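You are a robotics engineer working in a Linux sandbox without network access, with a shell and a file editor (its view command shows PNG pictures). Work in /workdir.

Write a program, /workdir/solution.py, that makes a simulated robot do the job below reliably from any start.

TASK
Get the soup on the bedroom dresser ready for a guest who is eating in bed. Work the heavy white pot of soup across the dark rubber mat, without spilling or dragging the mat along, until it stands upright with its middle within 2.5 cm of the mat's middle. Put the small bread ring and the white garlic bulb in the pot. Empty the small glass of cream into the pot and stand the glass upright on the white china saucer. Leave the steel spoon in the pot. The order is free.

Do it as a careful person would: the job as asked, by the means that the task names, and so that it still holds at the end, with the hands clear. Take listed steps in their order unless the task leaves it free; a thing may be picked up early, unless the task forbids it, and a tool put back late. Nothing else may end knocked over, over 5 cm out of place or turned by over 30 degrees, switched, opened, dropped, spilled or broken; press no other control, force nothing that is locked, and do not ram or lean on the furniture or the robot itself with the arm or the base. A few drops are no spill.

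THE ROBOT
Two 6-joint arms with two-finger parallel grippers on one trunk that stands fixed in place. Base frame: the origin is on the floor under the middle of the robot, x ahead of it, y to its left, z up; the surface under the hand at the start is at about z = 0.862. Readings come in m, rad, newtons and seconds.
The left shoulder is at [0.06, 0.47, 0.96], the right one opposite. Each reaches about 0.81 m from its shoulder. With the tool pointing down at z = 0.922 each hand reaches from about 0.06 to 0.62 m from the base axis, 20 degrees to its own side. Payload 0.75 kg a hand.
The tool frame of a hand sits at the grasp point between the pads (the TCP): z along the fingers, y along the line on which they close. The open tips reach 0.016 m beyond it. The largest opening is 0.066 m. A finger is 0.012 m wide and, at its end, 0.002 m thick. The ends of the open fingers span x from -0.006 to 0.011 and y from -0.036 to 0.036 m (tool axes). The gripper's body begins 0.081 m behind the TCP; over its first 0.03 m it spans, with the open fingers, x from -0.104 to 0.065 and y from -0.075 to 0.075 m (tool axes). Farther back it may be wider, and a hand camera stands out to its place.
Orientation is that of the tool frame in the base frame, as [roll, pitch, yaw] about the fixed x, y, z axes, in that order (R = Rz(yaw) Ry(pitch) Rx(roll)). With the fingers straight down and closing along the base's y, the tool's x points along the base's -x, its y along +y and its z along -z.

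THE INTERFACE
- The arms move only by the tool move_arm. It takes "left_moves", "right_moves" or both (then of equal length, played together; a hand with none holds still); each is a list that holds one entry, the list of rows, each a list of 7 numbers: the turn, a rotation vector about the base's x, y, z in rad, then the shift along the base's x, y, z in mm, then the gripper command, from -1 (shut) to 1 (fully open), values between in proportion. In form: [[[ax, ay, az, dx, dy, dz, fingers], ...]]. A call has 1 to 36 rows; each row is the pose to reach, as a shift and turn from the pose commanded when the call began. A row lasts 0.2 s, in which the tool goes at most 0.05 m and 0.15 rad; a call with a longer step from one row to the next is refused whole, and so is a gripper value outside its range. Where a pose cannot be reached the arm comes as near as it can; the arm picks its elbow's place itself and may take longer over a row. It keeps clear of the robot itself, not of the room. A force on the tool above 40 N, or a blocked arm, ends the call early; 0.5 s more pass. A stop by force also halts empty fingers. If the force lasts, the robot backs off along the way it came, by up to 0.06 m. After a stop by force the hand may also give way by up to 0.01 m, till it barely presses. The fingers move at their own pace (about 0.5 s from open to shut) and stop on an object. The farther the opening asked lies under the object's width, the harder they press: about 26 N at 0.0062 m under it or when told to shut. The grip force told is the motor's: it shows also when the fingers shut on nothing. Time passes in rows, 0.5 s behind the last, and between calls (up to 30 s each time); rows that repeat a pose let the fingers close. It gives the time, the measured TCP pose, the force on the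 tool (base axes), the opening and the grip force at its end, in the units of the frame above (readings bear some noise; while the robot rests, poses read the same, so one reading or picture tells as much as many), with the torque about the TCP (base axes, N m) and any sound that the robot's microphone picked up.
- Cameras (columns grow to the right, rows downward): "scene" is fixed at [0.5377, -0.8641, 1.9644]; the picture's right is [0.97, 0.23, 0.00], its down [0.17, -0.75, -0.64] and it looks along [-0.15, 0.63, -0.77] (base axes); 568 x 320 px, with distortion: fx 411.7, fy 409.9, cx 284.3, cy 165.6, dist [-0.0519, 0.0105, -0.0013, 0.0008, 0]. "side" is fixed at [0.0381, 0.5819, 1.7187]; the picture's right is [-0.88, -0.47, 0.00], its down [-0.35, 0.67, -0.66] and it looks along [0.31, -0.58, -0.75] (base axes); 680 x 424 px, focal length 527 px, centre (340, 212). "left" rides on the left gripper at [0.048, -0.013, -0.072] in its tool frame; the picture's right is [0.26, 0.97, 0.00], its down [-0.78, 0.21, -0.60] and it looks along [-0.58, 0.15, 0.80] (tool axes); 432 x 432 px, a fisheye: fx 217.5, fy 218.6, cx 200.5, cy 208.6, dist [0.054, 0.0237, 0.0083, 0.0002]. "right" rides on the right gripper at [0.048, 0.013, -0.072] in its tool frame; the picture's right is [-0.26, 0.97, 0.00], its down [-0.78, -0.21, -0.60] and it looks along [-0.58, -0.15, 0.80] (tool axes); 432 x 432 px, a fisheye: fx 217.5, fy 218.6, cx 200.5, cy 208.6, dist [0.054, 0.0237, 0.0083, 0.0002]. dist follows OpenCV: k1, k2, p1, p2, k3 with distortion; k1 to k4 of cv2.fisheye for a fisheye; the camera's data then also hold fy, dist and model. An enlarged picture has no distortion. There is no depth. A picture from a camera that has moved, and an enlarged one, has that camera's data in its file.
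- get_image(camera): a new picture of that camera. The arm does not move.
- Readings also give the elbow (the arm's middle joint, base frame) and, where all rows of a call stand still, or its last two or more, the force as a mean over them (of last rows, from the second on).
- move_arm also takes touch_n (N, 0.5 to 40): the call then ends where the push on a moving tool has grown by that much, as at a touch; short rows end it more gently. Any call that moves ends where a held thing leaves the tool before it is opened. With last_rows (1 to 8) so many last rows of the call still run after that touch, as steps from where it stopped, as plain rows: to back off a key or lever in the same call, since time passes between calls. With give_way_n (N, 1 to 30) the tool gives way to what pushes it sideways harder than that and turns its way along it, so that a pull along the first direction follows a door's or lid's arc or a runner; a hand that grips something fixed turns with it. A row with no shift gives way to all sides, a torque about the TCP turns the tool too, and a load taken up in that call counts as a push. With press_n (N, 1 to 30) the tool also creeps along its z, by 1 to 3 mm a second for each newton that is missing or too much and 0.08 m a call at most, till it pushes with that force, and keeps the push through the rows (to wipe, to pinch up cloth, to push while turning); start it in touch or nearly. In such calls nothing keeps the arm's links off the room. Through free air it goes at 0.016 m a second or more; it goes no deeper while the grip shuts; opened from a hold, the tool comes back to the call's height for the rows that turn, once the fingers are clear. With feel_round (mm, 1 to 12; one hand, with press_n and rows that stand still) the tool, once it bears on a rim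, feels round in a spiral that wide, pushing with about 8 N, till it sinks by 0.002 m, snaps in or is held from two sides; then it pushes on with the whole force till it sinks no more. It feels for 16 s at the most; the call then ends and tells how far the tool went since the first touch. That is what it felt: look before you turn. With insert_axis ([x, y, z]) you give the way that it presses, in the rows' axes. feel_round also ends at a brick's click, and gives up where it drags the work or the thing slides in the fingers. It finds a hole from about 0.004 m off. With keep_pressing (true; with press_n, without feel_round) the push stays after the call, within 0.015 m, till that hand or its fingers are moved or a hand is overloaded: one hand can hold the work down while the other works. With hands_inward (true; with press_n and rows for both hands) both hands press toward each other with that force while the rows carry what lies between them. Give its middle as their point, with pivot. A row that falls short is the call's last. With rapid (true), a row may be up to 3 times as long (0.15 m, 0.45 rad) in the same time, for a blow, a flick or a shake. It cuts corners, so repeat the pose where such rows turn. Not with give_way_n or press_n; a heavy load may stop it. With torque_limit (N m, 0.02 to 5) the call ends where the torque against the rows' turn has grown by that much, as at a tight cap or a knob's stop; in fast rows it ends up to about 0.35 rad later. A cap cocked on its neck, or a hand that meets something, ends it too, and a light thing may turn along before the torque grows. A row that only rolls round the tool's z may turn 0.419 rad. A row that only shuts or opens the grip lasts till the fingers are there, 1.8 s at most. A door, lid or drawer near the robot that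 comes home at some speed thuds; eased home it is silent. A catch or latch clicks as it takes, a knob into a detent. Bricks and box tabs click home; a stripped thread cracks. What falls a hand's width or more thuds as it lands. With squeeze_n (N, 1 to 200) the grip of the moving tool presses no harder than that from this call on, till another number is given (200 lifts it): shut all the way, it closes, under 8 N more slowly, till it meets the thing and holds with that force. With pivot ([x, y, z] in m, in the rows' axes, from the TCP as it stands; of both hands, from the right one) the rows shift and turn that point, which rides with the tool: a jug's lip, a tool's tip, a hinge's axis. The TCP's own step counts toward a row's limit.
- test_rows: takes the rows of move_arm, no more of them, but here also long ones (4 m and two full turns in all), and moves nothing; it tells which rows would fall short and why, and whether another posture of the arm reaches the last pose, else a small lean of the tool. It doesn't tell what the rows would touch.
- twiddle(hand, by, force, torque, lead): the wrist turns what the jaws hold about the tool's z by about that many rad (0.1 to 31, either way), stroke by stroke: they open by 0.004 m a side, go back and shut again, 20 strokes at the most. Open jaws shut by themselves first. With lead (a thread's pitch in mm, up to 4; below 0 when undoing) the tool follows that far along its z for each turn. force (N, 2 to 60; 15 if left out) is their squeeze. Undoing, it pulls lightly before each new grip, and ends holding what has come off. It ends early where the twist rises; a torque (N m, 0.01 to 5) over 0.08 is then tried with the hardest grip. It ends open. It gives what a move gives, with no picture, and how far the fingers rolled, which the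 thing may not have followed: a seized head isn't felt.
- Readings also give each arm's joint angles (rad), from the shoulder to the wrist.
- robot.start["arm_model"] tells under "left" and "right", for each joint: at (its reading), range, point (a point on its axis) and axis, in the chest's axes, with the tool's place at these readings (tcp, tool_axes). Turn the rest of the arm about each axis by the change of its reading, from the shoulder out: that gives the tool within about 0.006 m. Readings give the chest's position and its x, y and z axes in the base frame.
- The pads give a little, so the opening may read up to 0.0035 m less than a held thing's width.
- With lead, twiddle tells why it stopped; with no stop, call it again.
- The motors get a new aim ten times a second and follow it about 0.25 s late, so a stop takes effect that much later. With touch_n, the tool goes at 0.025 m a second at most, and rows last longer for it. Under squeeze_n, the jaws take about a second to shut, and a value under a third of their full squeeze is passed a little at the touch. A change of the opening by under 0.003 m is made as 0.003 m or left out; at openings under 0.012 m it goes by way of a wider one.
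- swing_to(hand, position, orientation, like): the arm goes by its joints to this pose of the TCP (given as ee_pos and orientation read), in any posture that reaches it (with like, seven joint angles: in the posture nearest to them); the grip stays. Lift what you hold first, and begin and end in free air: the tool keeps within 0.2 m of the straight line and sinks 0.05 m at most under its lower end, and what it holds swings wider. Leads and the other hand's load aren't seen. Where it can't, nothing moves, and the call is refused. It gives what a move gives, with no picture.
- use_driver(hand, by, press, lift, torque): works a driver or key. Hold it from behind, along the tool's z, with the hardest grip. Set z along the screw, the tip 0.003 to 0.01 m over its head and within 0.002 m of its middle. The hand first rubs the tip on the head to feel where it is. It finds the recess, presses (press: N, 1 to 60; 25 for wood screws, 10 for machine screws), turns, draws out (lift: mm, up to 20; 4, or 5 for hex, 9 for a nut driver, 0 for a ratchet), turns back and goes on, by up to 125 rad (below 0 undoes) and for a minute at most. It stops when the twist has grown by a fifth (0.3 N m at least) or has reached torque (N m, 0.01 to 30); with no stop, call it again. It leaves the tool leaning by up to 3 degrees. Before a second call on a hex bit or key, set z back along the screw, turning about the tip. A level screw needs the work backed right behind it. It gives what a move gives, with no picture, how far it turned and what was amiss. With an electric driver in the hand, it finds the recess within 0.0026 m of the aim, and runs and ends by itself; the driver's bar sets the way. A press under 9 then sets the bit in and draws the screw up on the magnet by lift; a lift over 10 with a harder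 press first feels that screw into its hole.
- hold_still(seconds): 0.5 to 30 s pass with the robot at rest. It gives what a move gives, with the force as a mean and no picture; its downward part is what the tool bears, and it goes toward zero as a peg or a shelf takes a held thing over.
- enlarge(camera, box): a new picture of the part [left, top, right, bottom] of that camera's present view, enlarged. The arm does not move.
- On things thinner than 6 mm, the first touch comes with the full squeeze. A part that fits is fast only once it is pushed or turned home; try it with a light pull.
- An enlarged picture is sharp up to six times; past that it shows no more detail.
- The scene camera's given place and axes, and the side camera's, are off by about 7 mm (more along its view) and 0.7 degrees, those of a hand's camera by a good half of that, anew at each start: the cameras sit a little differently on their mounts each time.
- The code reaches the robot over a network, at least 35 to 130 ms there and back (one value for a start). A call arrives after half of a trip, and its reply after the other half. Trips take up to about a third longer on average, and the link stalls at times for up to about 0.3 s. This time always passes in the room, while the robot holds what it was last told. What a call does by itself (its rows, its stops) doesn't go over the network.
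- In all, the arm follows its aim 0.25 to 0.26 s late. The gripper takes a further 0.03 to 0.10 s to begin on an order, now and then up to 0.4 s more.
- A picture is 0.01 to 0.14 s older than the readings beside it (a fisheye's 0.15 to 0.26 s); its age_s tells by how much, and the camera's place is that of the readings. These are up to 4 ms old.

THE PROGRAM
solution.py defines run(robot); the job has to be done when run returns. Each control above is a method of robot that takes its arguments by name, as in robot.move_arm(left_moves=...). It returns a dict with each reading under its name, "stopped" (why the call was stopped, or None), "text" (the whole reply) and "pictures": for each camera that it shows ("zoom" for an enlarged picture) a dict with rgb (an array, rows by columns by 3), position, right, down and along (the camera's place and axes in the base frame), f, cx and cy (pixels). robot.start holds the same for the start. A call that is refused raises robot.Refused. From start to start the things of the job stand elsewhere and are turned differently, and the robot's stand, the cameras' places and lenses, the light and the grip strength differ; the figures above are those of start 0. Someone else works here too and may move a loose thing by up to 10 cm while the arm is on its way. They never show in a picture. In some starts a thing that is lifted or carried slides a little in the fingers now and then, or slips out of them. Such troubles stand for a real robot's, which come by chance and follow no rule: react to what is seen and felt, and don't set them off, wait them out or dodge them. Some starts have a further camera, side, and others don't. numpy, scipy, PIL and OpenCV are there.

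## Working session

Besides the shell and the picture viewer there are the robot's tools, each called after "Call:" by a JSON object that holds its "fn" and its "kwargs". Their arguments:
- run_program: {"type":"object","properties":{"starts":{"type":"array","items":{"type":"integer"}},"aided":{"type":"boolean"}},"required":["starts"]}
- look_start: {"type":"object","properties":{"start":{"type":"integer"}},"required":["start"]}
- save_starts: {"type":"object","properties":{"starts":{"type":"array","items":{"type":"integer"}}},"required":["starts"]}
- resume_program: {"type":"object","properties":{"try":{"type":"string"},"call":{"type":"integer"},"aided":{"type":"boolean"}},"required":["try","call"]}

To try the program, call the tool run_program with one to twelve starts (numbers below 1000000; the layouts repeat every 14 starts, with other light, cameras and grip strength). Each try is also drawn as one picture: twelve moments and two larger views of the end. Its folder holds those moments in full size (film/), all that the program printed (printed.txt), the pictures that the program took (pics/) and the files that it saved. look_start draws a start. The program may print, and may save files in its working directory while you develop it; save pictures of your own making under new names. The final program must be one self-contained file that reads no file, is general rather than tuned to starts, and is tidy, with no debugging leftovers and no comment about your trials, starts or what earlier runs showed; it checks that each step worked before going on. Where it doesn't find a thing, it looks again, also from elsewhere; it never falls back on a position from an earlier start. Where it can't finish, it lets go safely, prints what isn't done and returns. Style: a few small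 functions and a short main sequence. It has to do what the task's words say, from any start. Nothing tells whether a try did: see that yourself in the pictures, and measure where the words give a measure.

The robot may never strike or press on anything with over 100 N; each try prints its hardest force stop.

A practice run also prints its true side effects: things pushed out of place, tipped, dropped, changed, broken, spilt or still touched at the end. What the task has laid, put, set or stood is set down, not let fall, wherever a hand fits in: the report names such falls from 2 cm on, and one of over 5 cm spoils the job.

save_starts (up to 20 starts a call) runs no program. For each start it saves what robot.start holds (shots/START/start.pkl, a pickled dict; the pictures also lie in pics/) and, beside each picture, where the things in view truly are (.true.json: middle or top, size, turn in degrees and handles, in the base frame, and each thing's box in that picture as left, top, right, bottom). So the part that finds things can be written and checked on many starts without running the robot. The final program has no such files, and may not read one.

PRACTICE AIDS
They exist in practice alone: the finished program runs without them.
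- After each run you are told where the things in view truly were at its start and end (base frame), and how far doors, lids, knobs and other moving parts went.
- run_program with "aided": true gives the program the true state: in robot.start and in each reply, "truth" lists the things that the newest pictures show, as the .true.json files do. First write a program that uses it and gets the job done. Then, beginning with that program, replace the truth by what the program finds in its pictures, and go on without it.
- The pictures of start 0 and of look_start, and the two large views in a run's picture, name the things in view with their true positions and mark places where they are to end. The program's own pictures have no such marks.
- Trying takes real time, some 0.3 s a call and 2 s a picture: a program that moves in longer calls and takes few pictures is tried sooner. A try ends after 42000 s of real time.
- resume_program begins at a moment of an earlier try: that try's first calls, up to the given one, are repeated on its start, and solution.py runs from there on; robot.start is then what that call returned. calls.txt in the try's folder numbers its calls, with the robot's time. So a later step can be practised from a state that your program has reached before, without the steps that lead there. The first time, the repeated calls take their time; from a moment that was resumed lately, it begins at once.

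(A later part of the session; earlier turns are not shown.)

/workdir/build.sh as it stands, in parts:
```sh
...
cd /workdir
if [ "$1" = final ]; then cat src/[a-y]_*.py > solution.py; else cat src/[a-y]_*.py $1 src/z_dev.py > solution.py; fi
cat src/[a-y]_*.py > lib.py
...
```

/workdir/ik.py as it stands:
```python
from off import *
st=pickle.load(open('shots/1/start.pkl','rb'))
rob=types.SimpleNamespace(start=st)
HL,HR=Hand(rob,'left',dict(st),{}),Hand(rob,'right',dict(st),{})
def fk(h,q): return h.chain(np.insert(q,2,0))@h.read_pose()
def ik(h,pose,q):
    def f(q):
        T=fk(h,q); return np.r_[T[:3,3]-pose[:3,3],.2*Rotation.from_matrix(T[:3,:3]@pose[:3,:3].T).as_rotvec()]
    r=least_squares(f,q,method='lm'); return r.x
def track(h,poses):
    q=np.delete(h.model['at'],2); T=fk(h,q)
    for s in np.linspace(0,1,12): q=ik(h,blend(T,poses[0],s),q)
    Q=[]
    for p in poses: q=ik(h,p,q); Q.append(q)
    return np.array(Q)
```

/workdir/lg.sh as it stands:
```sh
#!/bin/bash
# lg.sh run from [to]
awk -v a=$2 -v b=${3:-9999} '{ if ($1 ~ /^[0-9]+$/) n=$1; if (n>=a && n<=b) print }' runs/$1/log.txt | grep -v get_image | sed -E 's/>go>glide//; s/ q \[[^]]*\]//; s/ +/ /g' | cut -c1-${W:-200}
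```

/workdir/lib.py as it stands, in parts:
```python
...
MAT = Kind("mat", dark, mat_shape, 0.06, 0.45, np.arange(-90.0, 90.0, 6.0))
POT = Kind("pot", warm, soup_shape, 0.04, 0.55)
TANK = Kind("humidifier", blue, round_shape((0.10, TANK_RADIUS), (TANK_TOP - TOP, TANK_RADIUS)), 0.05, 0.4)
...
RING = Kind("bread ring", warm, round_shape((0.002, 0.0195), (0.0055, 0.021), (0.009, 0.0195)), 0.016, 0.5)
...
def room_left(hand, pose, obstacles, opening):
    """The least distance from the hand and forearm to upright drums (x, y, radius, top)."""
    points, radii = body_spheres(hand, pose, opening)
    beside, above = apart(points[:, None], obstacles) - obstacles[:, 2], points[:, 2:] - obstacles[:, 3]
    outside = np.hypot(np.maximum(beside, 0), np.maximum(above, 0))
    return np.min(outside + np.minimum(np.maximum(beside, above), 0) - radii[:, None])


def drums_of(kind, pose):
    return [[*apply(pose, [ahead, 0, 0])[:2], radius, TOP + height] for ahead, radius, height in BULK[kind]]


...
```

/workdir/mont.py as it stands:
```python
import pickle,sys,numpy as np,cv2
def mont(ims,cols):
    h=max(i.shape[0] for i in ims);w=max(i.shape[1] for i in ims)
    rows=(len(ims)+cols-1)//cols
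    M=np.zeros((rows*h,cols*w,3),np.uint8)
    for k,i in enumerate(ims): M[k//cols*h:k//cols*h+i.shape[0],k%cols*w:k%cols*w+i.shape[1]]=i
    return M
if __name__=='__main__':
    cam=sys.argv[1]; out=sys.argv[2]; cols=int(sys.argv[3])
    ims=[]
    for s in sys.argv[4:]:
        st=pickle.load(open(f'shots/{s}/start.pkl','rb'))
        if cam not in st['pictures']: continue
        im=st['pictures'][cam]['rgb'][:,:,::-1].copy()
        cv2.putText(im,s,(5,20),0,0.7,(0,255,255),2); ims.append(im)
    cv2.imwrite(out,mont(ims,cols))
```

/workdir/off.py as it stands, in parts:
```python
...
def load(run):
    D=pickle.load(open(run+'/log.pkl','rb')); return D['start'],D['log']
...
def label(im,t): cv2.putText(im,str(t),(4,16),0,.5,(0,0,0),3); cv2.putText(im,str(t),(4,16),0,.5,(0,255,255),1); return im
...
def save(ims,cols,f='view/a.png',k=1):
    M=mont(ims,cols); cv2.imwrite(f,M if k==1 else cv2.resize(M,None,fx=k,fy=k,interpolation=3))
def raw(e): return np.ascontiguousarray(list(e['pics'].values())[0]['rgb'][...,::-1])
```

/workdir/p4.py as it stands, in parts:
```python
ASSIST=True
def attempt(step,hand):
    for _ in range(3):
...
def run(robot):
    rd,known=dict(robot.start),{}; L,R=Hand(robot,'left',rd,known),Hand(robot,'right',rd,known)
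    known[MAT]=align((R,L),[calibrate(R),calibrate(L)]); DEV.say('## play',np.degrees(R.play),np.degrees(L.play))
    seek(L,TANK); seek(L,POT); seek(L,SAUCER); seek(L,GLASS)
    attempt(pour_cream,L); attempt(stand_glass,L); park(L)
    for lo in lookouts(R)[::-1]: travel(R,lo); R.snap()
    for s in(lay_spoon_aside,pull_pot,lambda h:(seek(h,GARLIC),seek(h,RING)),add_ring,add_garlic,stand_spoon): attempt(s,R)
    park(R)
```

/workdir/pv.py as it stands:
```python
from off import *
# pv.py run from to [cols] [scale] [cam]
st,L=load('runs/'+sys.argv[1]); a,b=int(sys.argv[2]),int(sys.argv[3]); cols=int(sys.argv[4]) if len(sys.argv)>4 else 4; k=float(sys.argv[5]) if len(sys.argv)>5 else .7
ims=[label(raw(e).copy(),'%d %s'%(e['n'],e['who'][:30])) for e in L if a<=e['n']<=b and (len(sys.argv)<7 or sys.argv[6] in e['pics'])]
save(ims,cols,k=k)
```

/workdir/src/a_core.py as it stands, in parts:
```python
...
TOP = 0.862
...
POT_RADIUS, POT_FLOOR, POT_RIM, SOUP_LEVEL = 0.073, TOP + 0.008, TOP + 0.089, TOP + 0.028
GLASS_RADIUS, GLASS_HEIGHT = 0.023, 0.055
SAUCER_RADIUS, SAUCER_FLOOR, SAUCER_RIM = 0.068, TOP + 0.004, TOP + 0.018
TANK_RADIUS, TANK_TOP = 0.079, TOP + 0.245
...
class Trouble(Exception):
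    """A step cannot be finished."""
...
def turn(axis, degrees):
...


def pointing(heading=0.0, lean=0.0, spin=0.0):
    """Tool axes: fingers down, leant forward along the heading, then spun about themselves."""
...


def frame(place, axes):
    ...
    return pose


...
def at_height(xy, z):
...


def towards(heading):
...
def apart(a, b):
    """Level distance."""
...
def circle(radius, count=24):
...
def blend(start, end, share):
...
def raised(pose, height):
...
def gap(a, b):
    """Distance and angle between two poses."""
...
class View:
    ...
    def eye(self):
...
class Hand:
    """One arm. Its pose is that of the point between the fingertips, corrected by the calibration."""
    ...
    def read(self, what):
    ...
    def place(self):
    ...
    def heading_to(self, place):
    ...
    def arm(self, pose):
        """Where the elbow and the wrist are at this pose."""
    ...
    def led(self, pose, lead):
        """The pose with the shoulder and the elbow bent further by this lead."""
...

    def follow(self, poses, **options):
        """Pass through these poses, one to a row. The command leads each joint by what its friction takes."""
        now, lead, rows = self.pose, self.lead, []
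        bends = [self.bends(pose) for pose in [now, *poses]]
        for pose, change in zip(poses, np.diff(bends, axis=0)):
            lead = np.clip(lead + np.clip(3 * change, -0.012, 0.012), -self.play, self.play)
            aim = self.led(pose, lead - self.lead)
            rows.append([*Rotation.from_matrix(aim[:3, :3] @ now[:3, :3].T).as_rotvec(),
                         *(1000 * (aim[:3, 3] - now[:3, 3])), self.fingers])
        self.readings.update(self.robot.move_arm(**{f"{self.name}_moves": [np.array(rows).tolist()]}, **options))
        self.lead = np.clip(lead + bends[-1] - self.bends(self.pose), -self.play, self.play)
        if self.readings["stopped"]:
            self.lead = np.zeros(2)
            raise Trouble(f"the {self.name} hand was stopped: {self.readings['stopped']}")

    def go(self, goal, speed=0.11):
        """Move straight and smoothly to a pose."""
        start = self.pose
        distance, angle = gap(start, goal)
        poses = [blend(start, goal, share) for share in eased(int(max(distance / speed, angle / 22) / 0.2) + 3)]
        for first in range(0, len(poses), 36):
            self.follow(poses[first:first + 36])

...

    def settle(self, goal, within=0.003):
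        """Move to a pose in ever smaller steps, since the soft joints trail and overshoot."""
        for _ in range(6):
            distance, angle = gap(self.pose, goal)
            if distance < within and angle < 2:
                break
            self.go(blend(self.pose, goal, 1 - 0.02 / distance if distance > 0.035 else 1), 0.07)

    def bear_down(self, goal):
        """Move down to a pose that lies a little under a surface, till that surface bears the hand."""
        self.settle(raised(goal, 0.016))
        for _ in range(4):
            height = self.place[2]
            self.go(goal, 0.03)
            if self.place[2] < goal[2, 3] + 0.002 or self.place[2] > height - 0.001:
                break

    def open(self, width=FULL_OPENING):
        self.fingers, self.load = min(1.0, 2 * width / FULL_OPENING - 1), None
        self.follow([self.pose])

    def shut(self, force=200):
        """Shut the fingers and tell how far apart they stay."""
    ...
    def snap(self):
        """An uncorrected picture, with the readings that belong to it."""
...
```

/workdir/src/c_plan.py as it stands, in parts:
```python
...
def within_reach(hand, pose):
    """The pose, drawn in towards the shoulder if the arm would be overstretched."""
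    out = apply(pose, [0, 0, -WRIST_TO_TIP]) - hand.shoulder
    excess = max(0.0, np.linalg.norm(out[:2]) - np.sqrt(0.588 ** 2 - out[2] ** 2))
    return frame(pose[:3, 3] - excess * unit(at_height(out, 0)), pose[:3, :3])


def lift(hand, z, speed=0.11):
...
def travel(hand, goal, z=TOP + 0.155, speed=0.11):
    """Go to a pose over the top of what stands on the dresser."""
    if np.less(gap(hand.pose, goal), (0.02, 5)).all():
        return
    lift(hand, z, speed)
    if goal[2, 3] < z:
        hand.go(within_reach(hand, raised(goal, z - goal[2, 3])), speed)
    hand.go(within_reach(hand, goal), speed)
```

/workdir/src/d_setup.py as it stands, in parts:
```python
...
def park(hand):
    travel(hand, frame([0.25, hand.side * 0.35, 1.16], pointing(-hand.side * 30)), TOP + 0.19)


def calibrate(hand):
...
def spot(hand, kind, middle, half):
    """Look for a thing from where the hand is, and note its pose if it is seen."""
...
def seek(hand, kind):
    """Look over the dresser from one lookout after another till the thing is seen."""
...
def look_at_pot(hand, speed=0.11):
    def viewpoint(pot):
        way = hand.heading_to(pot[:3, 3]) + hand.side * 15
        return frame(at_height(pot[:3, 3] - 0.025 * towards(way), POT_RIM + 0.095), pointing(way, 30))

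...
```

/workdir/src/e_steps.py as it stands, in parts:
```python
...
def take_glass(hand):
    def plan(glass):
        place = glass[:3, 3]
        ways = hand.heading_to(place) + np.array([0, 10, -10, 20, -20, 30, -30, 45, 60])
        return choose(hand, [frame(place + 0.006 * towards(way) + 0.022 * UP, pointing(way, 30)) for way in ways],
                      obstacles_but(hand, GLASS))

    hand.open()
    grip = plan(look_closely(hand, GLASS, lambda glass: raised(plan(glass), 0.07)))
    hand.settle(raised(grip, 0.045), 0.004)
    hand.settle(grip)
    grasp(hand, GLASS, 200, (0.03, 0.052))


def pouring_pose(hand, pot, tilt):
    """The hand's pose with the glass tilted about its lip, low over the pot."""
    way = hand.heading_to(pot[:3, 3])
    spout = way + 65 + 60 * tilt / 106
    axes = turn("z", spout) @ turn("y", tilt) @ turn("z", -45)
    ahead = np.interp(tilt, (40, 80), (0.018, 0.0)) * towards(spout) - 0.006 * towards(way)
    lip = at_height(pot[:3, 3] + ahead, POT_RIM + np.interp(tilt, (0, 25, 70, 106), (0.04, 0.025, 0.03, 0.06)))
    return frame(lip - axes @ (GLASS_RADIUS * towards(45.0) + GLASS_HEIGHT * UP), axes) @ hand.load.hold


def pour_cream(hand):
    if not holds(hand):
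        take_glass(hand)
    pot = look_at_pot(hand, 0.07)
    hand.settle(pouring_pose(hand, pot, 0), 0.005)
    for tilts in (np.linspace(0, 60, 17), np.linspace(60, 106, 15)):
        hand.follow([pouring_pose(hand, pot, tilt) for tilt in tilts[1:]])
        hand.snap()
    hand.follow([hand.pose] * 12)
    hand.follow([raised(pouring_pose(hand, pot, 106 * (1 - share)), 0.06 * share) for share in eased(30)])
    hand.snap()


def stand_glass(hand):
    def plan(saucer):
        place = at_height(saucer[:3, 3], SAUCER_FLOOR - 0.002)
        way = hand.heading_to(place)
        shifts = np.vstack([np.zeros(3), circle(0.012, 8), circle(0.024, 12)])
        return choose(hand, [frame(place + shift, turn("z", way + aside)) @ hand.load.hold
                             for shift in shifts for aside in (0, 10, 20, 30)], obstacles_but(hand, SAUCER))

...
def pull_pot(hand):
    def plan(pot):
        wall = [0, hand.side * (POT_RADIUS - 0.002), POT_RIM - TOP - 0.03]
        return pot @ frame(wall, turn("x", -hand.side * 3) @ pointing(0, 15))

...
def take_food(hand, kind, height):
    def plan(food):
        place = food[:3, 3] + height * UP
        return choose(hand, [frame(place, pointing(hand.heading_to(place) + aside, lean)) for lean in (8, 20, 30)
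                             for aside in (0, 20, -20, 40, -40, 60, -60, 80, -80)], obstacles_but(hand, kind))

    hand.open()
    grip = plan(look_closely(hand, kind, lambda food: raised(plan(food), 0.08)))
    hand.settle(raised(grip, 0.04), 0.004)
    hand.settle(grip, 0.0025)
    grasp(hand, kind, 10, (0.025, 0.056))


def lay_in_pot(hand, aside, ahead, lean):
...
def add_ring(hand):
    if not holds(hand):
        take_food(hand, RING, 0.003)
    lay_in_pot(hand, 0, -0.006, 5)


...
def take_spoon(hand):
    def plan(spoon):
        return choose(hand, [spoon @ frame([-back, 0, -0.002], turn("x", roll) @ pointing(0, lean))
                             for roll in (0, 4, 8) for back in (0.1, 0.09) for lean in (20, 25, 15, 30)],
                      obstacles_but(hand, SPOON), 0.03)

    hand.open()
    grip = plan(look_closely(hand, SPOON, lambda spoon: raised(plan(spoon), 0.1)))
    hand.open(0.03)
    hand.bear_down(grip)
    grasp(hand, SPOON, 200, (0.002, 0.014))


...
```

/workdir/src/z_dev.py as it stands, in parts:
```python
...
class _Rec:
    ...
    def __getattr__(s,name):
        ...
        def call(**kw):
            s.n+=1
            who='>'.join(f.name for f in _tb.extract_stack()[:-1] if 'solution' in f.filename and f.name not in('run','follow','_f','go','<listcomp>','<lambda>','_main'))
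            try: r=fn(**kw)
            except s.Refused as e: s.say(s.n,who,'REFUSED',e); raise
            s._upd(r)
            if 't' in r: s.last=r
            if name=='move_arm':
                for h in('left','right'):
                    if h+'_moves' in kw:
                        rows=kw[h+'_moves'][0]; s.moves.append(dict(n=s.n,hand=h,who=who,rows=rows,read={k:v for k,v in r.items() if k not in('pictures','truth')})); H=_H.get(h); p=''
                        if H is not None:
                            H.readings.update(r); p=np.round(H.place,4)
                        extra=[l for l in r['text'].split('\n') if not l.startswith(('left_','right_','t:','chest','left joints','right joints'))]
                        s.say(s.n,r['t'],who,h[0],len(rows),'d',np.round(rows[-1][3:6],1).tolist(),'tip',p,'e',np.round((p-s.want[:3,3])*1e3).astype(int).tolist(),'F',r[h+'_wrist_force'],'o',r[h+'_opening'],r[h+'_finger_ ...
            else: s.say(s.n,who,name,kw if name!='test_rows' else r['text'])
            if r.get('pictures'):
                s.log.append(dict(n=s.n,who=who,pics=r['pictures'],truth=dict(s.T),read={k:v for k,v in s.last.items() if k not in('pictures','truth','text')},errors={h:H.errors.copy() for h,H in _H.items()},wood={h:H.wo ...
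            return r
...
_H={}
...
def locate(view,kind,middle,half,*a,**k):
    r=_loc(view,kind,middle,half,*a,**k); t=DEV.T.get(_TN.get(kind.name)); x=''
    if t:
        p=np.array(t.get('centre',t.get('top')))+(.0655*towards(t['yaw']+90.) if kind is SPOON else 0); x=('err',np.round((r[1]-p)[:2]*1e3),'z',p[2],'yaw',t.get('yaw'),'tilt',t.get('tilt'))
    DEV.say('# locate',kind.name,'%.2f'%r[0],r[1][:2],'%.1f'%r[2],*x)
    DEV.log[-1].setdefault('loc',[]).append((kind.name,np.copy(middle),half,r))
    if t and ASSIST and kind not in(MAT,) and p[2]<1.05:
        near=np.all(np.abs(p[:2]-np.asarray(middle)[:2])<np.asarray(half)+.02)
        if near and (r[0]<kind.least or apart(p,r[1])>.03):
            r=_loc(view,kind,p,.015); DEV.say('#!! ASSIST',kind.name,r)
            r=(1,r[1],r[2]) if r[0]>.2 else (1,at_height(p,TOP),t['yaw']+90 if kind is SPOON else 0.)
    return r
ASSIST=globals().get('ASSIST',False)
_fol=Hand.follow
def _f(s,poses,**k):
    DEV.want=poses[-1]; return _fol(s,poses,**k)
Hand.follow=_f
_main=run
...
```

```bash
cd /workdir && sed -i "s/s\/>go>glide\/\/;/s\/attempt>\/\/; s\/stops so far[^N]*N\/\/;/" lg.sh; W=170 ./lg.sh 008_start8 190 222 | sed 's/stand_spoon>//'; grep -m1 'stopped in' runs/008_start8/log.txt | cut -c150-; python3 pv.py 008_start8 192 252 6 .55
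```

```text
190 318.3 add_garlic>lay_in_pot>look_at_pot>look_closely>travel r 14 d [-28.8, -18.3, 26.9] tip [ 0.4107 -0.1028 1.053 ] e [4, 2, 7] F [12.7, 14.8, 4.7] o 0.0657 0.0
# locate pot 0.85 [ 0.4262 -0.0865] 0.0 err [8. 9.] z 0.908 yaw 0.0 tilt 0
192 319.3 take_spoon>open r 1 d [0.0, 0.0, 0.0] tip [ 0.4108 -0.1029 1.053 ] e [0, 0, 0] F [13.3, 13.1, 5.1] o 0.0657 0.1
193 322.1 take_spoon>look_closely>travel r 11 d [152.7, -122.9, -46.6] tip [ 0.56 -0.2304 1.0176] e [0, -2, 1] F [-20.7, -10.6, -8.2] o 0.0657 0.0
194 323.8 take_spoon>look_closely>travel r 5 d [-3.8, 0.5, -63.4] tip [ 0.5566 -0.231 0.9584] e [-3, -3, -2] F [3.9, 1.7, 7.2] o 0.0657 0.0
# locate spoon 0.52 [ 0.6585 -0.2304] -0.7 err [5. 3.] z 0.866 yaw -90.0 tilt 0
196 327.6 take_spoon>open r 1 d [0.0, 0.0, 0.0] tip [ 0.5556 -0.2312 0.9551] e [-1, 0, -3] F [-12.5, -7.8, -2.8] o 0.0297 0.1
197 329.7 take_spoon>bear_down>settle r 7 d [-0.7, -0.1, -65.0] tip [ 0.5561 -0.2306 0.894 ] e [-2, -1, -2] F [3.1, 3.0, 6.9] o 0.0297 0.0
198 331.1 take_spoon>bear_down>settle r 4 d [2.0, 1.1, -19.4] tip [ 0.5584 -0.2304 0.8731] e [0, -1, -3] F [4.6, 1.6, 5.8] o 0.0297 0.0
199 332.4 take_spoon>bear_down>settle r 3 d [4.0, 3.4, 12.8] tip [ 0.5579 -0.2304 0.8714] e [-1, -1, -5] F [-7.3, -4.8, -2.4] o 0.0297 0.0
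200 333.7 take_spoon>bear_down>settle r 3 d [1.4, 1.6, 11.1] tip [ 0.5606 -0.2278 0.8771] e [2, 1, 1] F [-7.1, -3.0, -6.6] o 0.0297 0.0
201 335.3 take_spoon>bear_down r 5 d [-7.0, -4.2, -35.7] tip [ 0.558 -0.2289 0.8674] e [0, 0, 7] F [-3.8, -1.7, 11.0] o 0.03 1.0
202 336.8 take_spoon>bear_down r 4 d [1.5, 0.2, -6.2] tip [ 0.558 -0.2288 0.8675] e [0, 0, 8] F [-9.9, -3.3, 17.0] o 0.0304 2.3
203 338.2 take_spoon>grasp>shut r 3 d [0.0, 0.0, 0.0] tip [ 0.5589 -0.2301 0.8674] e [1, -1, 0] F [-13.1, -6.8, 14.3] o 0.0 23.5
204 340.1 take_spoon>grasp>lift r 6 d [4.1, 2.3, 49.9] tip [ 0.5577 -0.2301 0.8788] e [-1, 0, -19] F [-0.8, -0.4, -8.6] o 0.0 23.8
205 341.8 take_spoon>grasp>lift r 5 d [0.0, 0.0, 18.6] tip [ 0.5583 -0.2293 0.8976] e [1, 1, 0] F [-1.4, 0.1, -8.7] o 0.0 22.9
#!! TROUBLE stand_spoon the spoon is not in the fingers
# [('small glass', [0.625, 0.146, 0.894], 0), ('garlic', [0.426, -0.065, 0.89], 12), ('hard bread ring', [0.411, -0.117, 0.891], 0), ('soup spoon', [0.581, -0.284, 0.866]
207 343.2 open r 1 d [0.0, 0.0, 0.0] tip [ 0.5587 -0.2284 0.899 ] e [0, 1, 1] F [3.5, 2.3, -6.8] o 0.066 0.0
208 344.0 take_spoon>open r 1 d [0.0, 0.0, 0.0] tip [ 0.5587 -0.2284 0.899 ] e [0, 0, 0] F [2.9, 2.1, -7.1] o 0.066 0.0
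209 346.3 take_spoon>look_closely>seek>travel>lift r 8 d [2.7, 1.5, 117.0] tip [ 0.5663 -0.2246 1.0252] e [8, 4, 8] F [-10.3, -6.2, -8.2] o 0.066 0.1
210 350.6 take_spoon>look_closely>seek>travel r 18 d [-295.7, 56.1, 140.4] tip [ 0.2684 -0.1625 1.1682] e [-2, 8, 8] F [1.5, 0.1, -8.5] o 0.066 0.0
# locate spoon 0.63 [ 0.6494 -0.3094] -25.7 err [10. 3.] z 0.866 yaw -116.0 tilt 0
212 355.8 take_spoon>look_closely>travel r 18 d [294.8, -101.5, -161.5] tip [ 0.562 -0.2716 1.0142] e [3, -5, -3] F [-20.9, -10.8, -8.8] o 0.066 0.0
213 357.4 take_spoon>look_closely>travel r 5 d [-6.0, 3.6, -59.7] tip [ 0.559 -0.2701 0.9605] e [0, -4, 1] F [3.7, 2.1, 5.9] o 0.066 0.0
# locate spoon 0.63 [ 0.6494 -0.3094] -25.0 err [10. 3.] z 0.866 yaw -116.0 tilt 0
215 359.4 take_spoon>open r 1 d [0.0, 0.0, 0.0] tip [ 0.5588 -0.2698 0.9588] e [0, 0, -2] F [1.2, 0.0, 5.9] o 0.03 0.0
216 361.5 take_spoon>bear_down>settle r 7 d [-0.5, 1.7, -66.3] tip [ 0.558 -0.2686 0.8953] e [-1, -1, -1] F [3.6, 1.0, 6.6] o 0.03 0.0
217 363.0 take_spoon>bear_down>settle r 4 d [0.2, 1.1, -20.0] tip [ 0.5578 -0.2676 0.8748] e [-1, 0, -1] F [3.2, 2.2, 6.9] o 0.03 0.1
218 364.6 take_spoon>bear_down r 5 d [-1.1, -0.7, -17.2] tip [ 0.5574 -0.2674 0.8671] e [-1, 0, 7] F [1.6, 3.5, 19.1] o 0.0287 0.0
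219 366.1 take_spoon>bear_down r 4 d [2.4, 0.7, -6.0] tip [ 0.5584 -0.2655 0.8672] e [0, 2, 7] F [-8.0, -0.4, 20.5] o 0.0314 5.3
220 367.2 take_spoon>grasp>shut r 3 d [0.0, 0.0, 0.0] tip [ 0.5601 -0.267 0.8674] e [2, -2, 0] F [2.1, 0.6, -2.0] o 0.0119 0.0 stopped in row 1 (right hand): 
#!! TROUBLE stand_spoon the right hand was stopped: stopped in row 1 (right hand): the force on the tool passed its limit at 49 N (the readings are from after the stop); 
# [('small glass', [0.625, 0.146, 0.894], 0), ('garlic', [0.426, -0.065, 0.89], 12), ('hard bread ring', [0.411, -0.117, 0.891], 0), ('soup spoon', [0.584, -0.284, 0.866]
222 368.6 open r 1 d [0.0, 0.0, 0.0] tip [ 0.5591 -0.2673 0.8675] e [-1, 0, 0] F [0.1, -0.3, -0.1] o 0.0657 0.1 
q [0.5, 0.57, 1.39, -0.38, 1.01, 1.09] stops so far: 1, the hardest at 49 N stopped in row 1 (right hand): the force on the tool passed its limit at 49 N (the readings are from after the stop); the commanded pose is now the measured one
```

View /workdir/view/a.png

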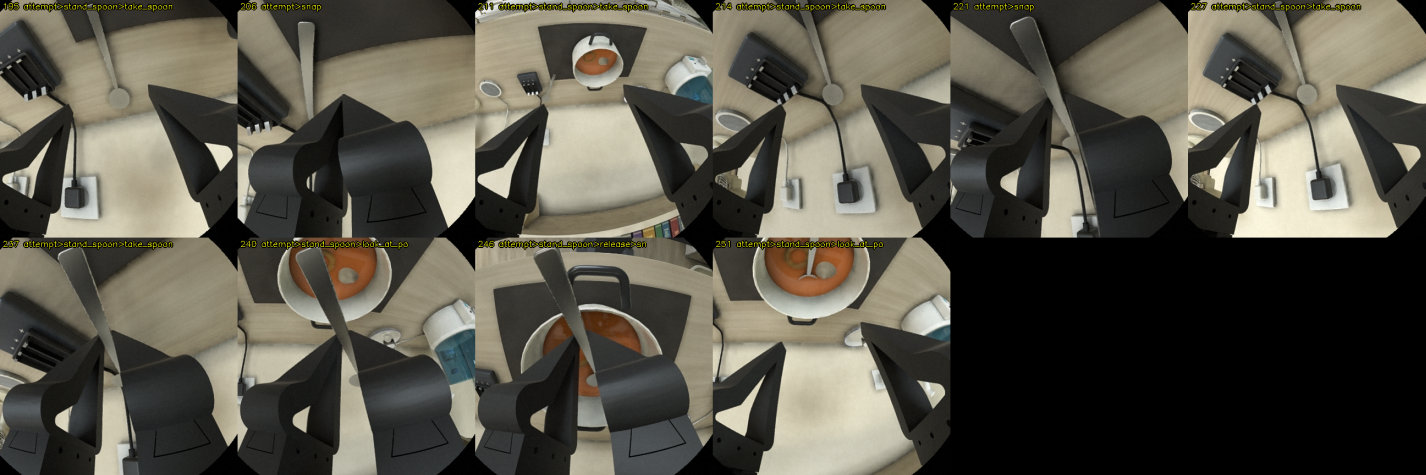

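```bash
cd /workdir && cat > fs.py <<'EOF'
from off import *
import collections,re
A=collections.defaultdict(list)
for run in sys.argv[1:]:
    for l in open(run+'/log.txt'):
        m=re.match(r'(\d+) [\d.]+ (\S+) ([lr]) (\d+) d .* e (\[.*?\]) F (\[.*?\]) .* q (\[.*?\])',l)
        if m: A[re.sub(r'attempt>|look_closely>|travel>|>glide|>move','',m[2])].append([np.linalg.norm(eval(m[6])),eval(m[7])[2],np.hypot(*eval(m[5])[:2]),eval(m[5])[2]])
for k,v in A.items():
    v=np.array(v)
    if v[:,0].max()>30 or v[:,2].max()>10 or abs(v[:,3]).max()>12: print('%-52s n%3d F %2.0f/%2.0f elbow %.2f exy %2.0f/%2.0f ez %d..%d'%(k,len(v),np.median(v[:,0]),v[:,0].max(),v[:,1].min(),np.median(v[:,2]),v[:,2].max(),v[:,3].min(),v[:,3].max()))
EOF
python3 fs.py runs/008_*
```

```text
seek>travel                                          n  6 F 13/19 elbow 1.31 exy  9/12 ez 0..17
pour_cream>take_glass>travel                         n  6 F  6/ 8 elbow 1.72 exy  3/ 5 ez -13..0
pour_cream                                           n 12 F 23/30 elbow 0.92 exy 10/22 ez -11..16
stand_glass>travel                                   n  6 F 21/34 elbow 0.67 exy  4/ 5 ez -1..12
stand_glass>bear_down>settle                         n 11 F 16/25 elbow 0.87 exy  3/ 6 ez -14..3
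stand_glass>lift                                     n  5 F  9/12 elbow 0.72 exy  1/ 2 ez -17..4
park>travel                                          n  6 F 13/16 elbow 1.42 exy  8/14 ez 12..30
travel                                               n 12 F 17/23 elbow 1.14 exy  4/12 ez -8..7
lay_spoon_aside>take_spoon>open                      n  8 F  9/32 elbow 0.64 exy  0/ 2 ez -3..1
lay_spoon_aside>take_spoon>travel                    n 10 F 32/41 elbow 0.62 exy  3/10 ez -15..12
lay_spoon_aside>take_spoon>bear_down>settle          n 15 F 11/34 elbow 0.72 exy  1/ 4 ez -6..1
lay_spoon_aside>take_spoon>bear_down                 n  8 F 25/30 elbow 0.78 exy  1/ 2 ez 7..12
lay_spoon_aside>take_spoon>grasp>shut                n  4 F 25/31 elbow 0.78 exy  2/ 3 ez -1..0
lay_spoon_aside>take_spoon>grasp>lift                n  6 F 16/20 elbow 0.64 exy  2/ 7 ez -23..0
lay_spoon_aside                                      n  4 F 26/35 elbow 0.67 exy  4/111 ez -11..4
pull_pot>lift                                        n  6 F 11/14 elbow 0.89 exy  5/11 ez -3..6
pull_pot>travel                                      n  6 F 23/35 elbow 0.69 exy  2/ 4 ez 1..9
pull_pot>settle                                      n 20 F 16/31 elbow 0.79 exy  2/ 5 ez -10..3
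pull_pot                                             n  9 F 25/33 elbow 1.16 exy  2/10 ez -1..0
add_ring>take_food>travel                            n 10 F  8/11 elbow 1.78 exy  3/14 ez -7..7
add_ring>take_food>settle                            n 28 F  8/32 elbow 2.02 exy  2/ 7 ez -8..1
add_ring>lay_in_pot>look_at_pot>travel               n  6 F 22/27 elbow 1.20 exy  7/16 ez 1..13
add_ring>lay_in_pot>settle                           n 25 F 12/36 elbow 0.72 exy  2/ 6 ez -10..7
add_garlic>take_food>travel                          n  6 F  8/18 elbow 1.49 exy  7/18 ez 0..8
add_garlic>lay_in_pot>look_at_pot>lift               n  6 F 12/33 elbow 0.63 exy  5/ 8 ez 0..15
add_garlic>lay_in_pot>look_at_pot>travel             n  6 F 22/27 elbow 1.18 exy  7/18 ez 0..11
add_garlic>lay_in_pot>settle                         n 21 F  9/33 elbow 0.86 exy  3/ 5 ez -20..3
add_garlic>lay_in_pot                                n  6 F 10/10 elbow 0.77 exy  3/ 6 ez -20..4
stand_spoon>take_spoon>travel                        n 10 F 16/34 elbow 0.75 exy  4/10 ez -3..11
stand_spoon>take_spoon>bear_down>settle              n 15 F  8/18 elbow 1.14 exy  1/ 5 ez -7..15
stand_spoon>take_spoon>bear_down                     n 10 F 22/35 elbow 1.20 exy  2/ 3 ez 6..8
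stand_spoon>take_spoon>grasp>lift                    n  8 F 10/13 elbow 1.10 exy  1/ 5 ez -26..0
stand_spoon>look_at_pot>lift                         n  3 F 36/38 elbow 0.58 exy  7/ 9 ez 9..12
stand_spoon>look_at_pot>travel                       n  6 F 24/29 elbow 1.16 exy 10/13 ez -15..8
stand_spoon>settle                                   n 17 F 24/35 elbow 0.40 exy  2/ 6 ez -7..9
stand_spoon>release>open                             n  3 F 25/34 elbow 0.41 exy  0/ 0 ez -3..1
stand_spoon>lift                                     n  3 F 33/36 elbow 0.63 exy  2/ 4 ez -6..0
stand_spoon>open                                     n  3 F 15/31 elbow 0.62 exy  1/ 1 ez 0..3
```

```bash
cd /workdir && cat > sp2.py <<'EOF'
from ik import *
h=HR; pot=np.array([.42,-.05,TOP]); h.known={POT:frame(pot,np.eye(3))}
ob=np.array(drums_of(POT,h.known[POT])[1:]+[[*(pot+c)[:2],.002,POT_RIM] for c in circle(.071,72)])
span=lambda p:np.linalg.norm(h.arm(p)[1]-h.shoulder)
for lean in(20,30):
  for aside in(0,15,30):
    hold=frame([-.1,0,.005],pointing(0,lean)); way=h.heading_to(pot)-aside; o=[]
    for ahead,height, slope in ((.035,0.105, 5),(.04,0.075, 14), (.048,0.042, 24), (.052,0.012, 33)):
        tip = frame(at_height(pot + ahead * towards(way), POT_FLOOR + height), turn("z", way) @ turn("y", slope))
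        p=tip @ frame([-0.03, 0, -0.004], np.eye(3)) @ hold
        o.append('%.3f/%.3f gap %.3f'%(span(p),room_left(h,p,ob,.025),POT_FLOOR+height+(ahead+.069)*np.tan(np.radians(slope))-POT_RIM))
    print(lean,aside,*o,sep=' | ')
for aside,ahead,lean,op in((0,-.006,5,.054),(0,-.002,10,.054),(0,.004,14,.054),(35,.025,16,.056),(50,.025,16,.056),(-50,.02,16,.056)):
    way=h.heading_to(pot)+aside
    goal = frame(at_height(pot + ahead * towards(way), SOUP_LEVEL + 0.005), pointing(way, lean))
    print(aside,ahead,lean,['%.3f/%.3f'%(span(p),room_left(h,p,ob,op)) for p in[goal @ frame([0, 0, -back], np.eye(3)) for back in (0.09, 0.045, 0.0)]])
EOF
python3 sp2.py; grep '^## {' runs/008_start[14]/log.txt | cut -c1-220
```

```text
20 | 0 | 0.467/0.041 gap 0.033 | 0.502/0.028 gap 0.021 | 0.545/0.015 gap 0.013 | 0.582/0.006 gap 0.010
20 | 15 | 0.473/0.041 gap 0.033 | 0.506/0.028 gap 0.021 | 0.547/0.015 gap 0.013 | 0.582/0.006 gap 0.010
20 | 30 | 0.490/0.041 gap 0.033 | 0.517/0.028 gap 0.021 | 0.552/0.015 gap 0.013 | 0.583/0.006 gap 0.010
30 | 0 | 0.430/0.042 gap 0.033 | 0.466/0.029 gap 0.021 | 0.510/0.015 gap 0.013 | 0.549/0.005 gap 0.010
30 | 15 | 0.438/0.042 gap 0.033 | 0.471/0.029 gap 0.021 | 0.514/0.015 gap 0.013 | 0.551/0.005 gap 0.010
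30 | 30 | 0.461/0.042 gap 0.033 | 0.488/0.029 gap 0.021 | 0.524/0.015 gap 0.013 | 0.555/0.005 gap 0.010
0 -0.006 5 ['0.573/0.046', '0.559/0.025', '0.549/0.008']
0 -0.002 10 ['0.551/0.044', '0.541/0.025', '0.534/0.009']
0 0.004 14 ['0.536/0.042', '0.529/0.023', '0.525/0.006']
35 0.025 16 ['0.555/0.047', '0.548/0.027', '0.544/0.011']
50 0.025 16 ['0.565/0.047', '0.556/0.027', '0.550/0.011']
-50 0.02 16 ['0.563/0.046', '0.553/0.026', '0.547/0.008']
runs/008_start1/log.txt:## {'name': 'soup spoon', 'centre': [0.401, -0.052, 0.918], 'size': [0.034, 0.191, 0.007], 'yaw': -77.0, 'tilt': 32, 'foot_top_z': [0.864, 0.972]}
runs/008_start1/log.txt:## {'name': 'soup spoon', 'centre': [0.401, -0.052, 0.918], 'size': [0.034, 0.191, 0.007], 'yaw': -77.0, 'tilt': 32, 'foot_top_z': [0.864, 0.972]}
runs/008_start4/log.txt:## {'name': 'soup spoon', 'centre': [0.404, -0.046, 0.917], 'size': [0.034, 0.191, 0.007], 'yaw': -76.0, 'tilt': 31, 'foot_top_z': [0.864, 0.97]}
runs/008_start4/log.txt:## {'name': 'soup spoon', 'centre': [0.404, -0.046, 0.917], 'size': [0.034, 0.191, 0.007], 'yaw': -76.0, 'tilt': 31, 'foot_top_z': [0.864, 0.97]}
```

```bash
cd /workdir && for s in 1 4 8; do grep 'pour_cream l' runs/008_start$s/log.txt | sed -E 's/ +/ /g; s/ d \[[^]]*\]//' | cut -c1-170; done; python3 - <<'EOF'
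from off import *
ims=[]
for s in(1,4,8):
    st,L=load('runs/008_start%d'%s)
    E=[e for e in L if e['who']=='attempt>pour_cream>snap']+[e for e in L if e['who'].startswith('attempt>pull_pot>look_cl')][:1]
    ims+=[label(raw(e).copy(),'%d:%d'%(s,e['n'])) for e in E]
save(ims,4,k=.8)
EOF
```

```text
53 96.2 attempt>pour_cream l 16 tip [ 0.4004 -0.0038 0.973 ] e [-7, -8, -6] F [19.1, -17.4, 0.1] o 0.0398 26.8 q [0.74, 0.53, 1.22, 0.67, 1.1, 0.77]
55 99.8 attempt>pour_cream l 14 tip [ 0.4295 -0.0014 1.0469] e [9, -3, 9] F [16.9, -10.7, -4.1] o 0.0398 26.6 q [0.64, 0.38, 1.69, 1.85, 0.85, 0.27]
57 103.0 attempt>pour_cream l 12 tip [ 0.4297 -0.0013 1.0474] e [0, 0, 1] F [16.1, -11.3, -5.1] o 0.0398 26.6 q [0.64, 0.38, 1.69, 1.85, 0.85, 0.27]
58 109.6 attempt>pour_cream l 30 tip [0.4219 0.0325 1.0131] e [-2, 8, -4] F [16.4, -21.1, 6.7] o 0.0372 26.6 q [0.93, 0.42, 1.16, -0.18, 1.15, 0.4]
55 94.8 attempt>pour_cream l 16 tip [0.4025 0.002 0.9706] e [-10, -11, -8] F [18.2, -17.1, -0.2] o 0.0386 32.3 q [0.75, 0.49, 1.29, 0.71, 1.01, 0.74]
57 98.2 attempt>pour_cream l 14 tip [0.4286 0.005 1.0445] e [3, -6, 7] F [16.6, -10.2, -4.9] o 0.0386 31.6 q [0.66, 0.36, 1.73, 1.93, 0.82, 0.21]
59 101.2 attempt>pour_cream l 12 tip [0.4286 0.005 1.0447] e [0, 0, 0] F [13.5, -11.7, -4.1] o 0.0386 31.2 q [0.66, 0.36, 1.73, 1.94, 0.82, 0.2]
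60 107.8 attempt>pour_cream l 30 tip [0.4337 0.0497 1.0174] e [5, 17, -1] F [16.7, -21.2, 6.0] o 0.0386 31.3 q [0.92, 0.41, 1.15, -0.16, 1.15, 0.41]
55 98.3 attempt>pour_cream l 16 tip [ 0.3946 -0.0482 0.9694] e [-11, -10, -10] F [20.2, -21.1, 0.7] o 0.0389 32.6 q [0.83, 0.65, 1.02, 0.63, 1.09, 0.87]
57 102.0 attempt>pour_cream l 14 tip [ 0.4232 -0.0522 1.0538] e [5, -11, 16] F [15.1, -12.5, -4.7] o 0.0386 32.2 q [0.74, 0.48, 1.53, 1.89, 0.76, 0.3]
59 105.3 attempt>pour_cream l 12 tip [ 0.4234 -0.0521 1.0542] e [0, 0, 0] F [15.4, -12.5, -4.7] o 0.0386 32.3 q [0.74, 0.48, 1.53, 1.89, 0.76, 0.3]
60 111.9 attempt>pour_cream l 30 tip [0.428 0.0016 1.0063] e [5, 21, -11] F [17.2, -24.5, 5.8] o 0.0386 31.3 q [0.98, 0.57, 0.92, -0.17, 1.22, 0.39]
```

View /workdir/view/a.png

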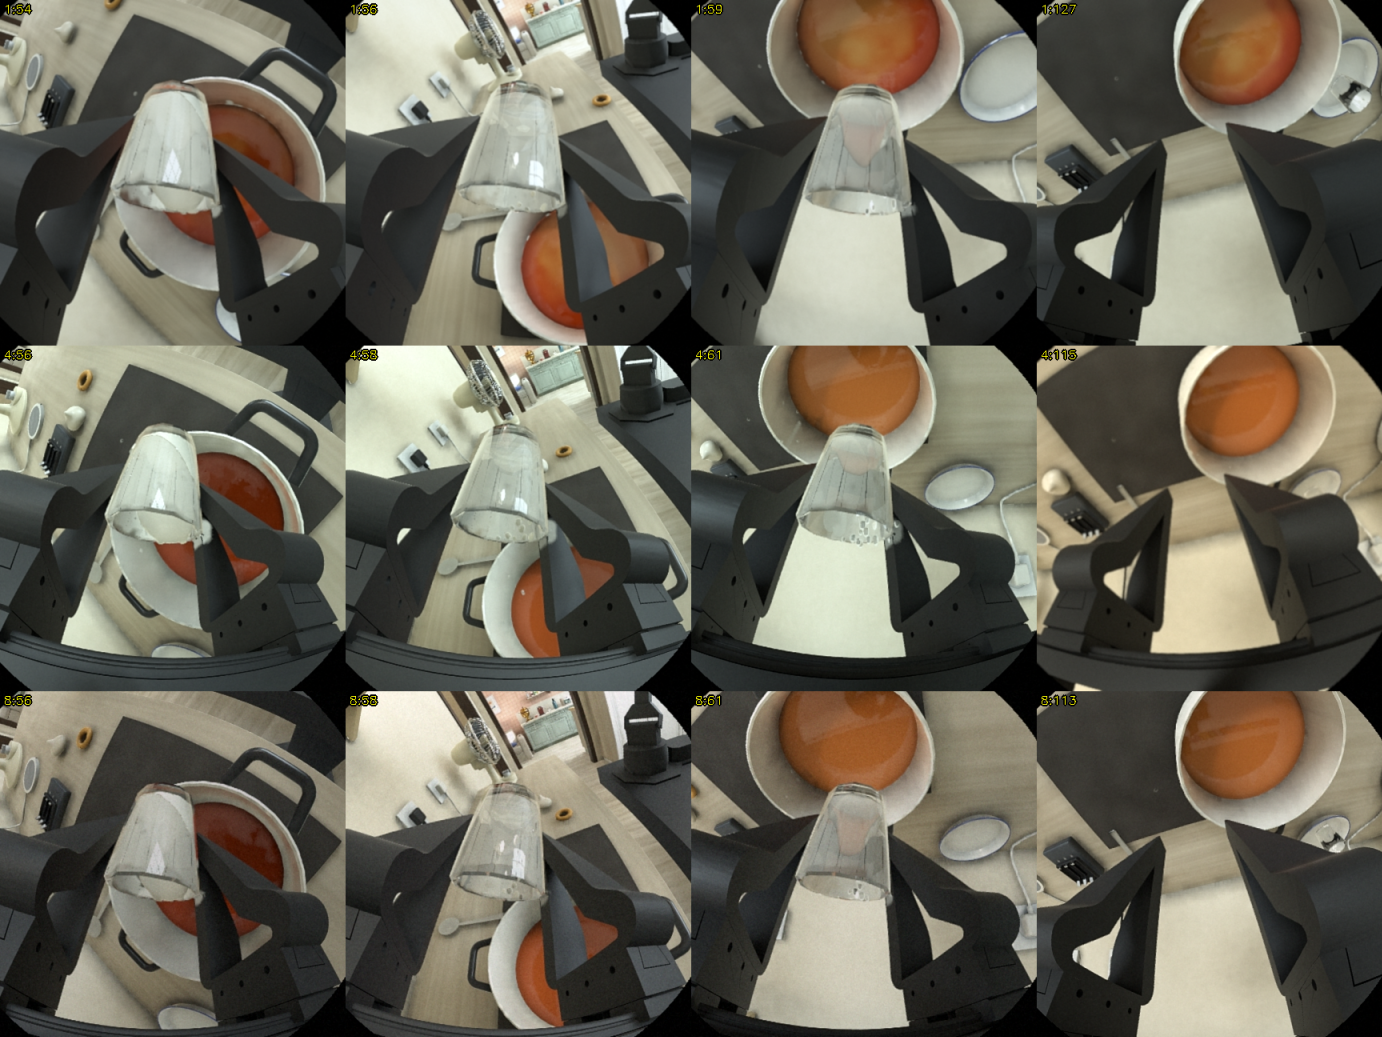

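```bash
cd /workdir && python3 - <<'EOF'
s=open('src/a_core.py').read()
a=s.index("    def follow(self"); b=s.index("    def go(self")
s=s[:a]+'''    def move(self, poses, gain=3, **options):
        """One call, a row to each pose. The command leads the joints by what their friction takes."""
        now, lead, rows = self.pose, self.lead, []
        bends = [self.bends(pose) for pose in [now, *poses]]
        for pose, change in zip(poses, np.diff(bends, axis=0)):
            lead = np.clip(lead + np.clip(gain * change, -0.01, 0.01), -self.play, self.play)
            aim = self.led(pose, lead - self.lead)
            rows.append([*Rotation.from_matrix(aim[:3, :3] @ now[:3, :3].T).as_rotvec(),
                         *(1000 * (aim[:3, 3] - now[:3, 3])), self.fingers])
        self.readings.update(self.robot.move_arm(**{f"{self.name}_moves": [np.array(rows).tolist()]}, **options))
        lead = np.zeros(2) if self.readings["stopped"] else lead + bends[-1] - self.bends(self.pose)
        self.lead = np.clip(lead, -self.play, self.play)
        return self.readings["stopped"]

    def follow(self, poses, **options):
        """Pass through these poses. A stretched arm reads its friction as a large force, so it may go on twice."""
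        for _ in range(3):
            stopped = self.move(poses, **options)
            if not stopped:
                return
            if "force" not in stopped or self.bends(self.pose)[1] > 0.8:
                break
            poses = poses[np.argmin([np.dot(gap(self.pose, pose), (1, 0.003)) for pose in poses]):]
        raise Trouble(f"the {self.name} hand was {stopped}")

'''+s[b:]
a=s.index("    def settle(self"); b=s.index("    def open(self")
s=s[:a]+'''    def settle(self, goal, within=0.003):
        """Move to a pose in ever smaller steps, since the soft joints trail and overshoot."""
        for _ in range(5):
            distance, angle = gap(self.pose, goal)
            if apart(self.place, goal[:3, 3]) < within and distance < 1.5 * within and angle < 2:
                break
            self.go(blend(self.pose, goal, 1 - 0.02 / distance if distance > 0.035 else 1), 0.07)

    def touch_down(self, goal):
        """Sink in small steps on a surface that is expected at this pose, till it lightly bears the hand."""
        self.settle(raised(goal, 0.011))
        short = 0.0
        while short < 0.004:
            if self.place[2] < goal[2, 3] - 0.012:
                raise Trouble(f"nothing bears the {self.name} hand")
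            aim = raised(self.pose, -0.0025)
            self.follow([aim])
            behind = self.place[2] - aim[2, 3]
            short = short + behind if behind > 0.0012 else 0.0
        self.follow([raised(self.pose, short - 0.002)], gain=0)

'''+s[b:]
open('src/a_core.py','w').write(s)

s=open('src/c_plan.py').read()
s=s.replace("0.588 ** 2","0.576 ** 2")
s=s.replace('''    if np.less(gap(hand.pose, goal), (0.02, 5)).all():
        return
    lift(hand, z, speed)
    if goal[2, 3] < z:
        hand.go(within_reach(hand, raised(goal, z - goal[2, 3])), speed)
    hand.go(within_reach(hand, goal), speed)
''','''    if apart(hand.place, within_reach(hand, goal)[:3, 3]) > 0.02 or gap(hand.pose, goal)[1] > 10:
        lift(hand, z, speed)
        hand.go(within_reach(hand, raised(goal, max(0.0, z - goal[2, 3]))), speed)
    hand.settle(within_reach(hand, goal), 0.02 if goal[2, 3] > z else 0.008)
''')
open('src/c_plan.py','w').write(s)
s=open('src/a_core.py').read()
s=s.replace("distance < 1.5 * within and angle < 2:","distance < 1.5 * within and angle < 0.8 + 400 * within:")
open('src/a_core.py','w').write(s)

s=open('src/d_setup.py').read()
s=s.replace("pot[:3, 3] - 0.025 * towards(way)","pot[:3, 3] - 0.045 * towards(way)")
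open('src/d_setup.py','w').write(s)

s=open('src/e_steps.py').read()
s=s.replace("raised(plan(glass), 0.07)","raised(plan(glass), 0.055)").replace("(0.04, 0.025, 0.03, 0.06)","(0.04, 0.03, 0.038, 0.06)")
s=s.replace("(np.linspace(0, 60, 17), np.linspace(60, 106, 15))","(np.linspace(0, 40, 11), np.linspace(40, 72, 11), np.linspace(72, 106, 11))")
s=s.replace("tilts[1:]])\n        hand.snap()\n","tilts[1:]])\n")
s=s.replace("SAUCER_FLOOR - 0.002","SAUCER_FLOOR").replace("bear_down","touch_down")
s=s.replace("turn(\"x\", -hand.side * 3) @ pointing(0, 15)","turn(\"x\", -hand.side * 3) @ pointing(0, 20)")
s=s.replace("lambda food: raised(plan(food), 0.08)","lambda food: raised(plan(food), 0.06)")
s=s.replace('''    hand.settle(grip, 0.0025)
''','''    (hand.touch_down if kind is RING else hand.settle)(grip)
''')
s=s.replace("[-back, 0, -0.002]","[-back, 0, 0.005]").replace("for lean in (20, 25, 15, 30)","for lean in (28, 24, 20, 15)").replace("raised(plan(spoon), 0.1)","raised(plan(spoon), 0.06)")
s=s.replace("hand.touch_down(raised(spoon @ hand.load.hold, -0.001))","hand.touch_down(spoon @ hand.load.hold)")
s=s.replace("hand.side * 30\n    for height, slope in ((0.105, 8), (0.075, 15), (0.042, 24), (0.012, 33)):\n        tip = frame(at_height(pot + 0.052 *","hand.side * 25\n    for ahead, height, slope in ((0.035, 0.105, 5), (0.04, 0.075, 14), (0.046, 0.042, 24), (0.048, 0.014, 32)):\n        tip = frame(at_height(pot + ahead *")
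s=s.replace("lay_in_pot(hand, 0, -0.006, 5)","lay_in_pot(hand, 0, -0.002, 10)")
open('src/e_steps.py','w').write(s)
s=open('src/z_dev.py').read()
s=s.replace("_fol=Hand.follow","_fol=Hand.move").replace("Hand.follow=_f","Hand.move=_f").replace("'follow','_f',","'follow','_f','move','attempt',")
s=s.replace("kind not in(MAT,) and p[2]<1.05","kind not in(MAT,) and p[2]<1.05 and MAT in _H['left'].known")
open('src/z_dev.py','w').write(s)
s=open('p4.py').read()
s=s.replace("seek(L,TANK);","travel(L,frame([.2,.3,1.16],pointing(10,38))); spot(L,TANK,[.5,.4],.2);")
open('p4.py','w').write(s)
EOF
./build.sh p4.py; cat > sm.sh <<'EOF'
#!/bin/bash
for d in runs/$1_*; do echo == $d; cat $d/printed.txt; grep '^#!!' $d/log.txt | cut -c1-130;  grep 'stopped\|REFUSED\|sound\|heard\|reach' $d/log.txt | grep -v '^#\|get_image' | sed -E 's/stops so far[^N]*N//; s/ +/ /g' | cut -c1-250; grep '# locate' $d/log.txt | awk '{k=$3; v=($3=="bread"?$5:$4); a[k]=a[k]" "v} END{for(k in a) if (k!="mat") printf "%s%s; ",k,a[k]}' | sed 's/ 0\./ /g'; echo; done
EOF
chmod +x sm.sh
```

```text
(no output)
```

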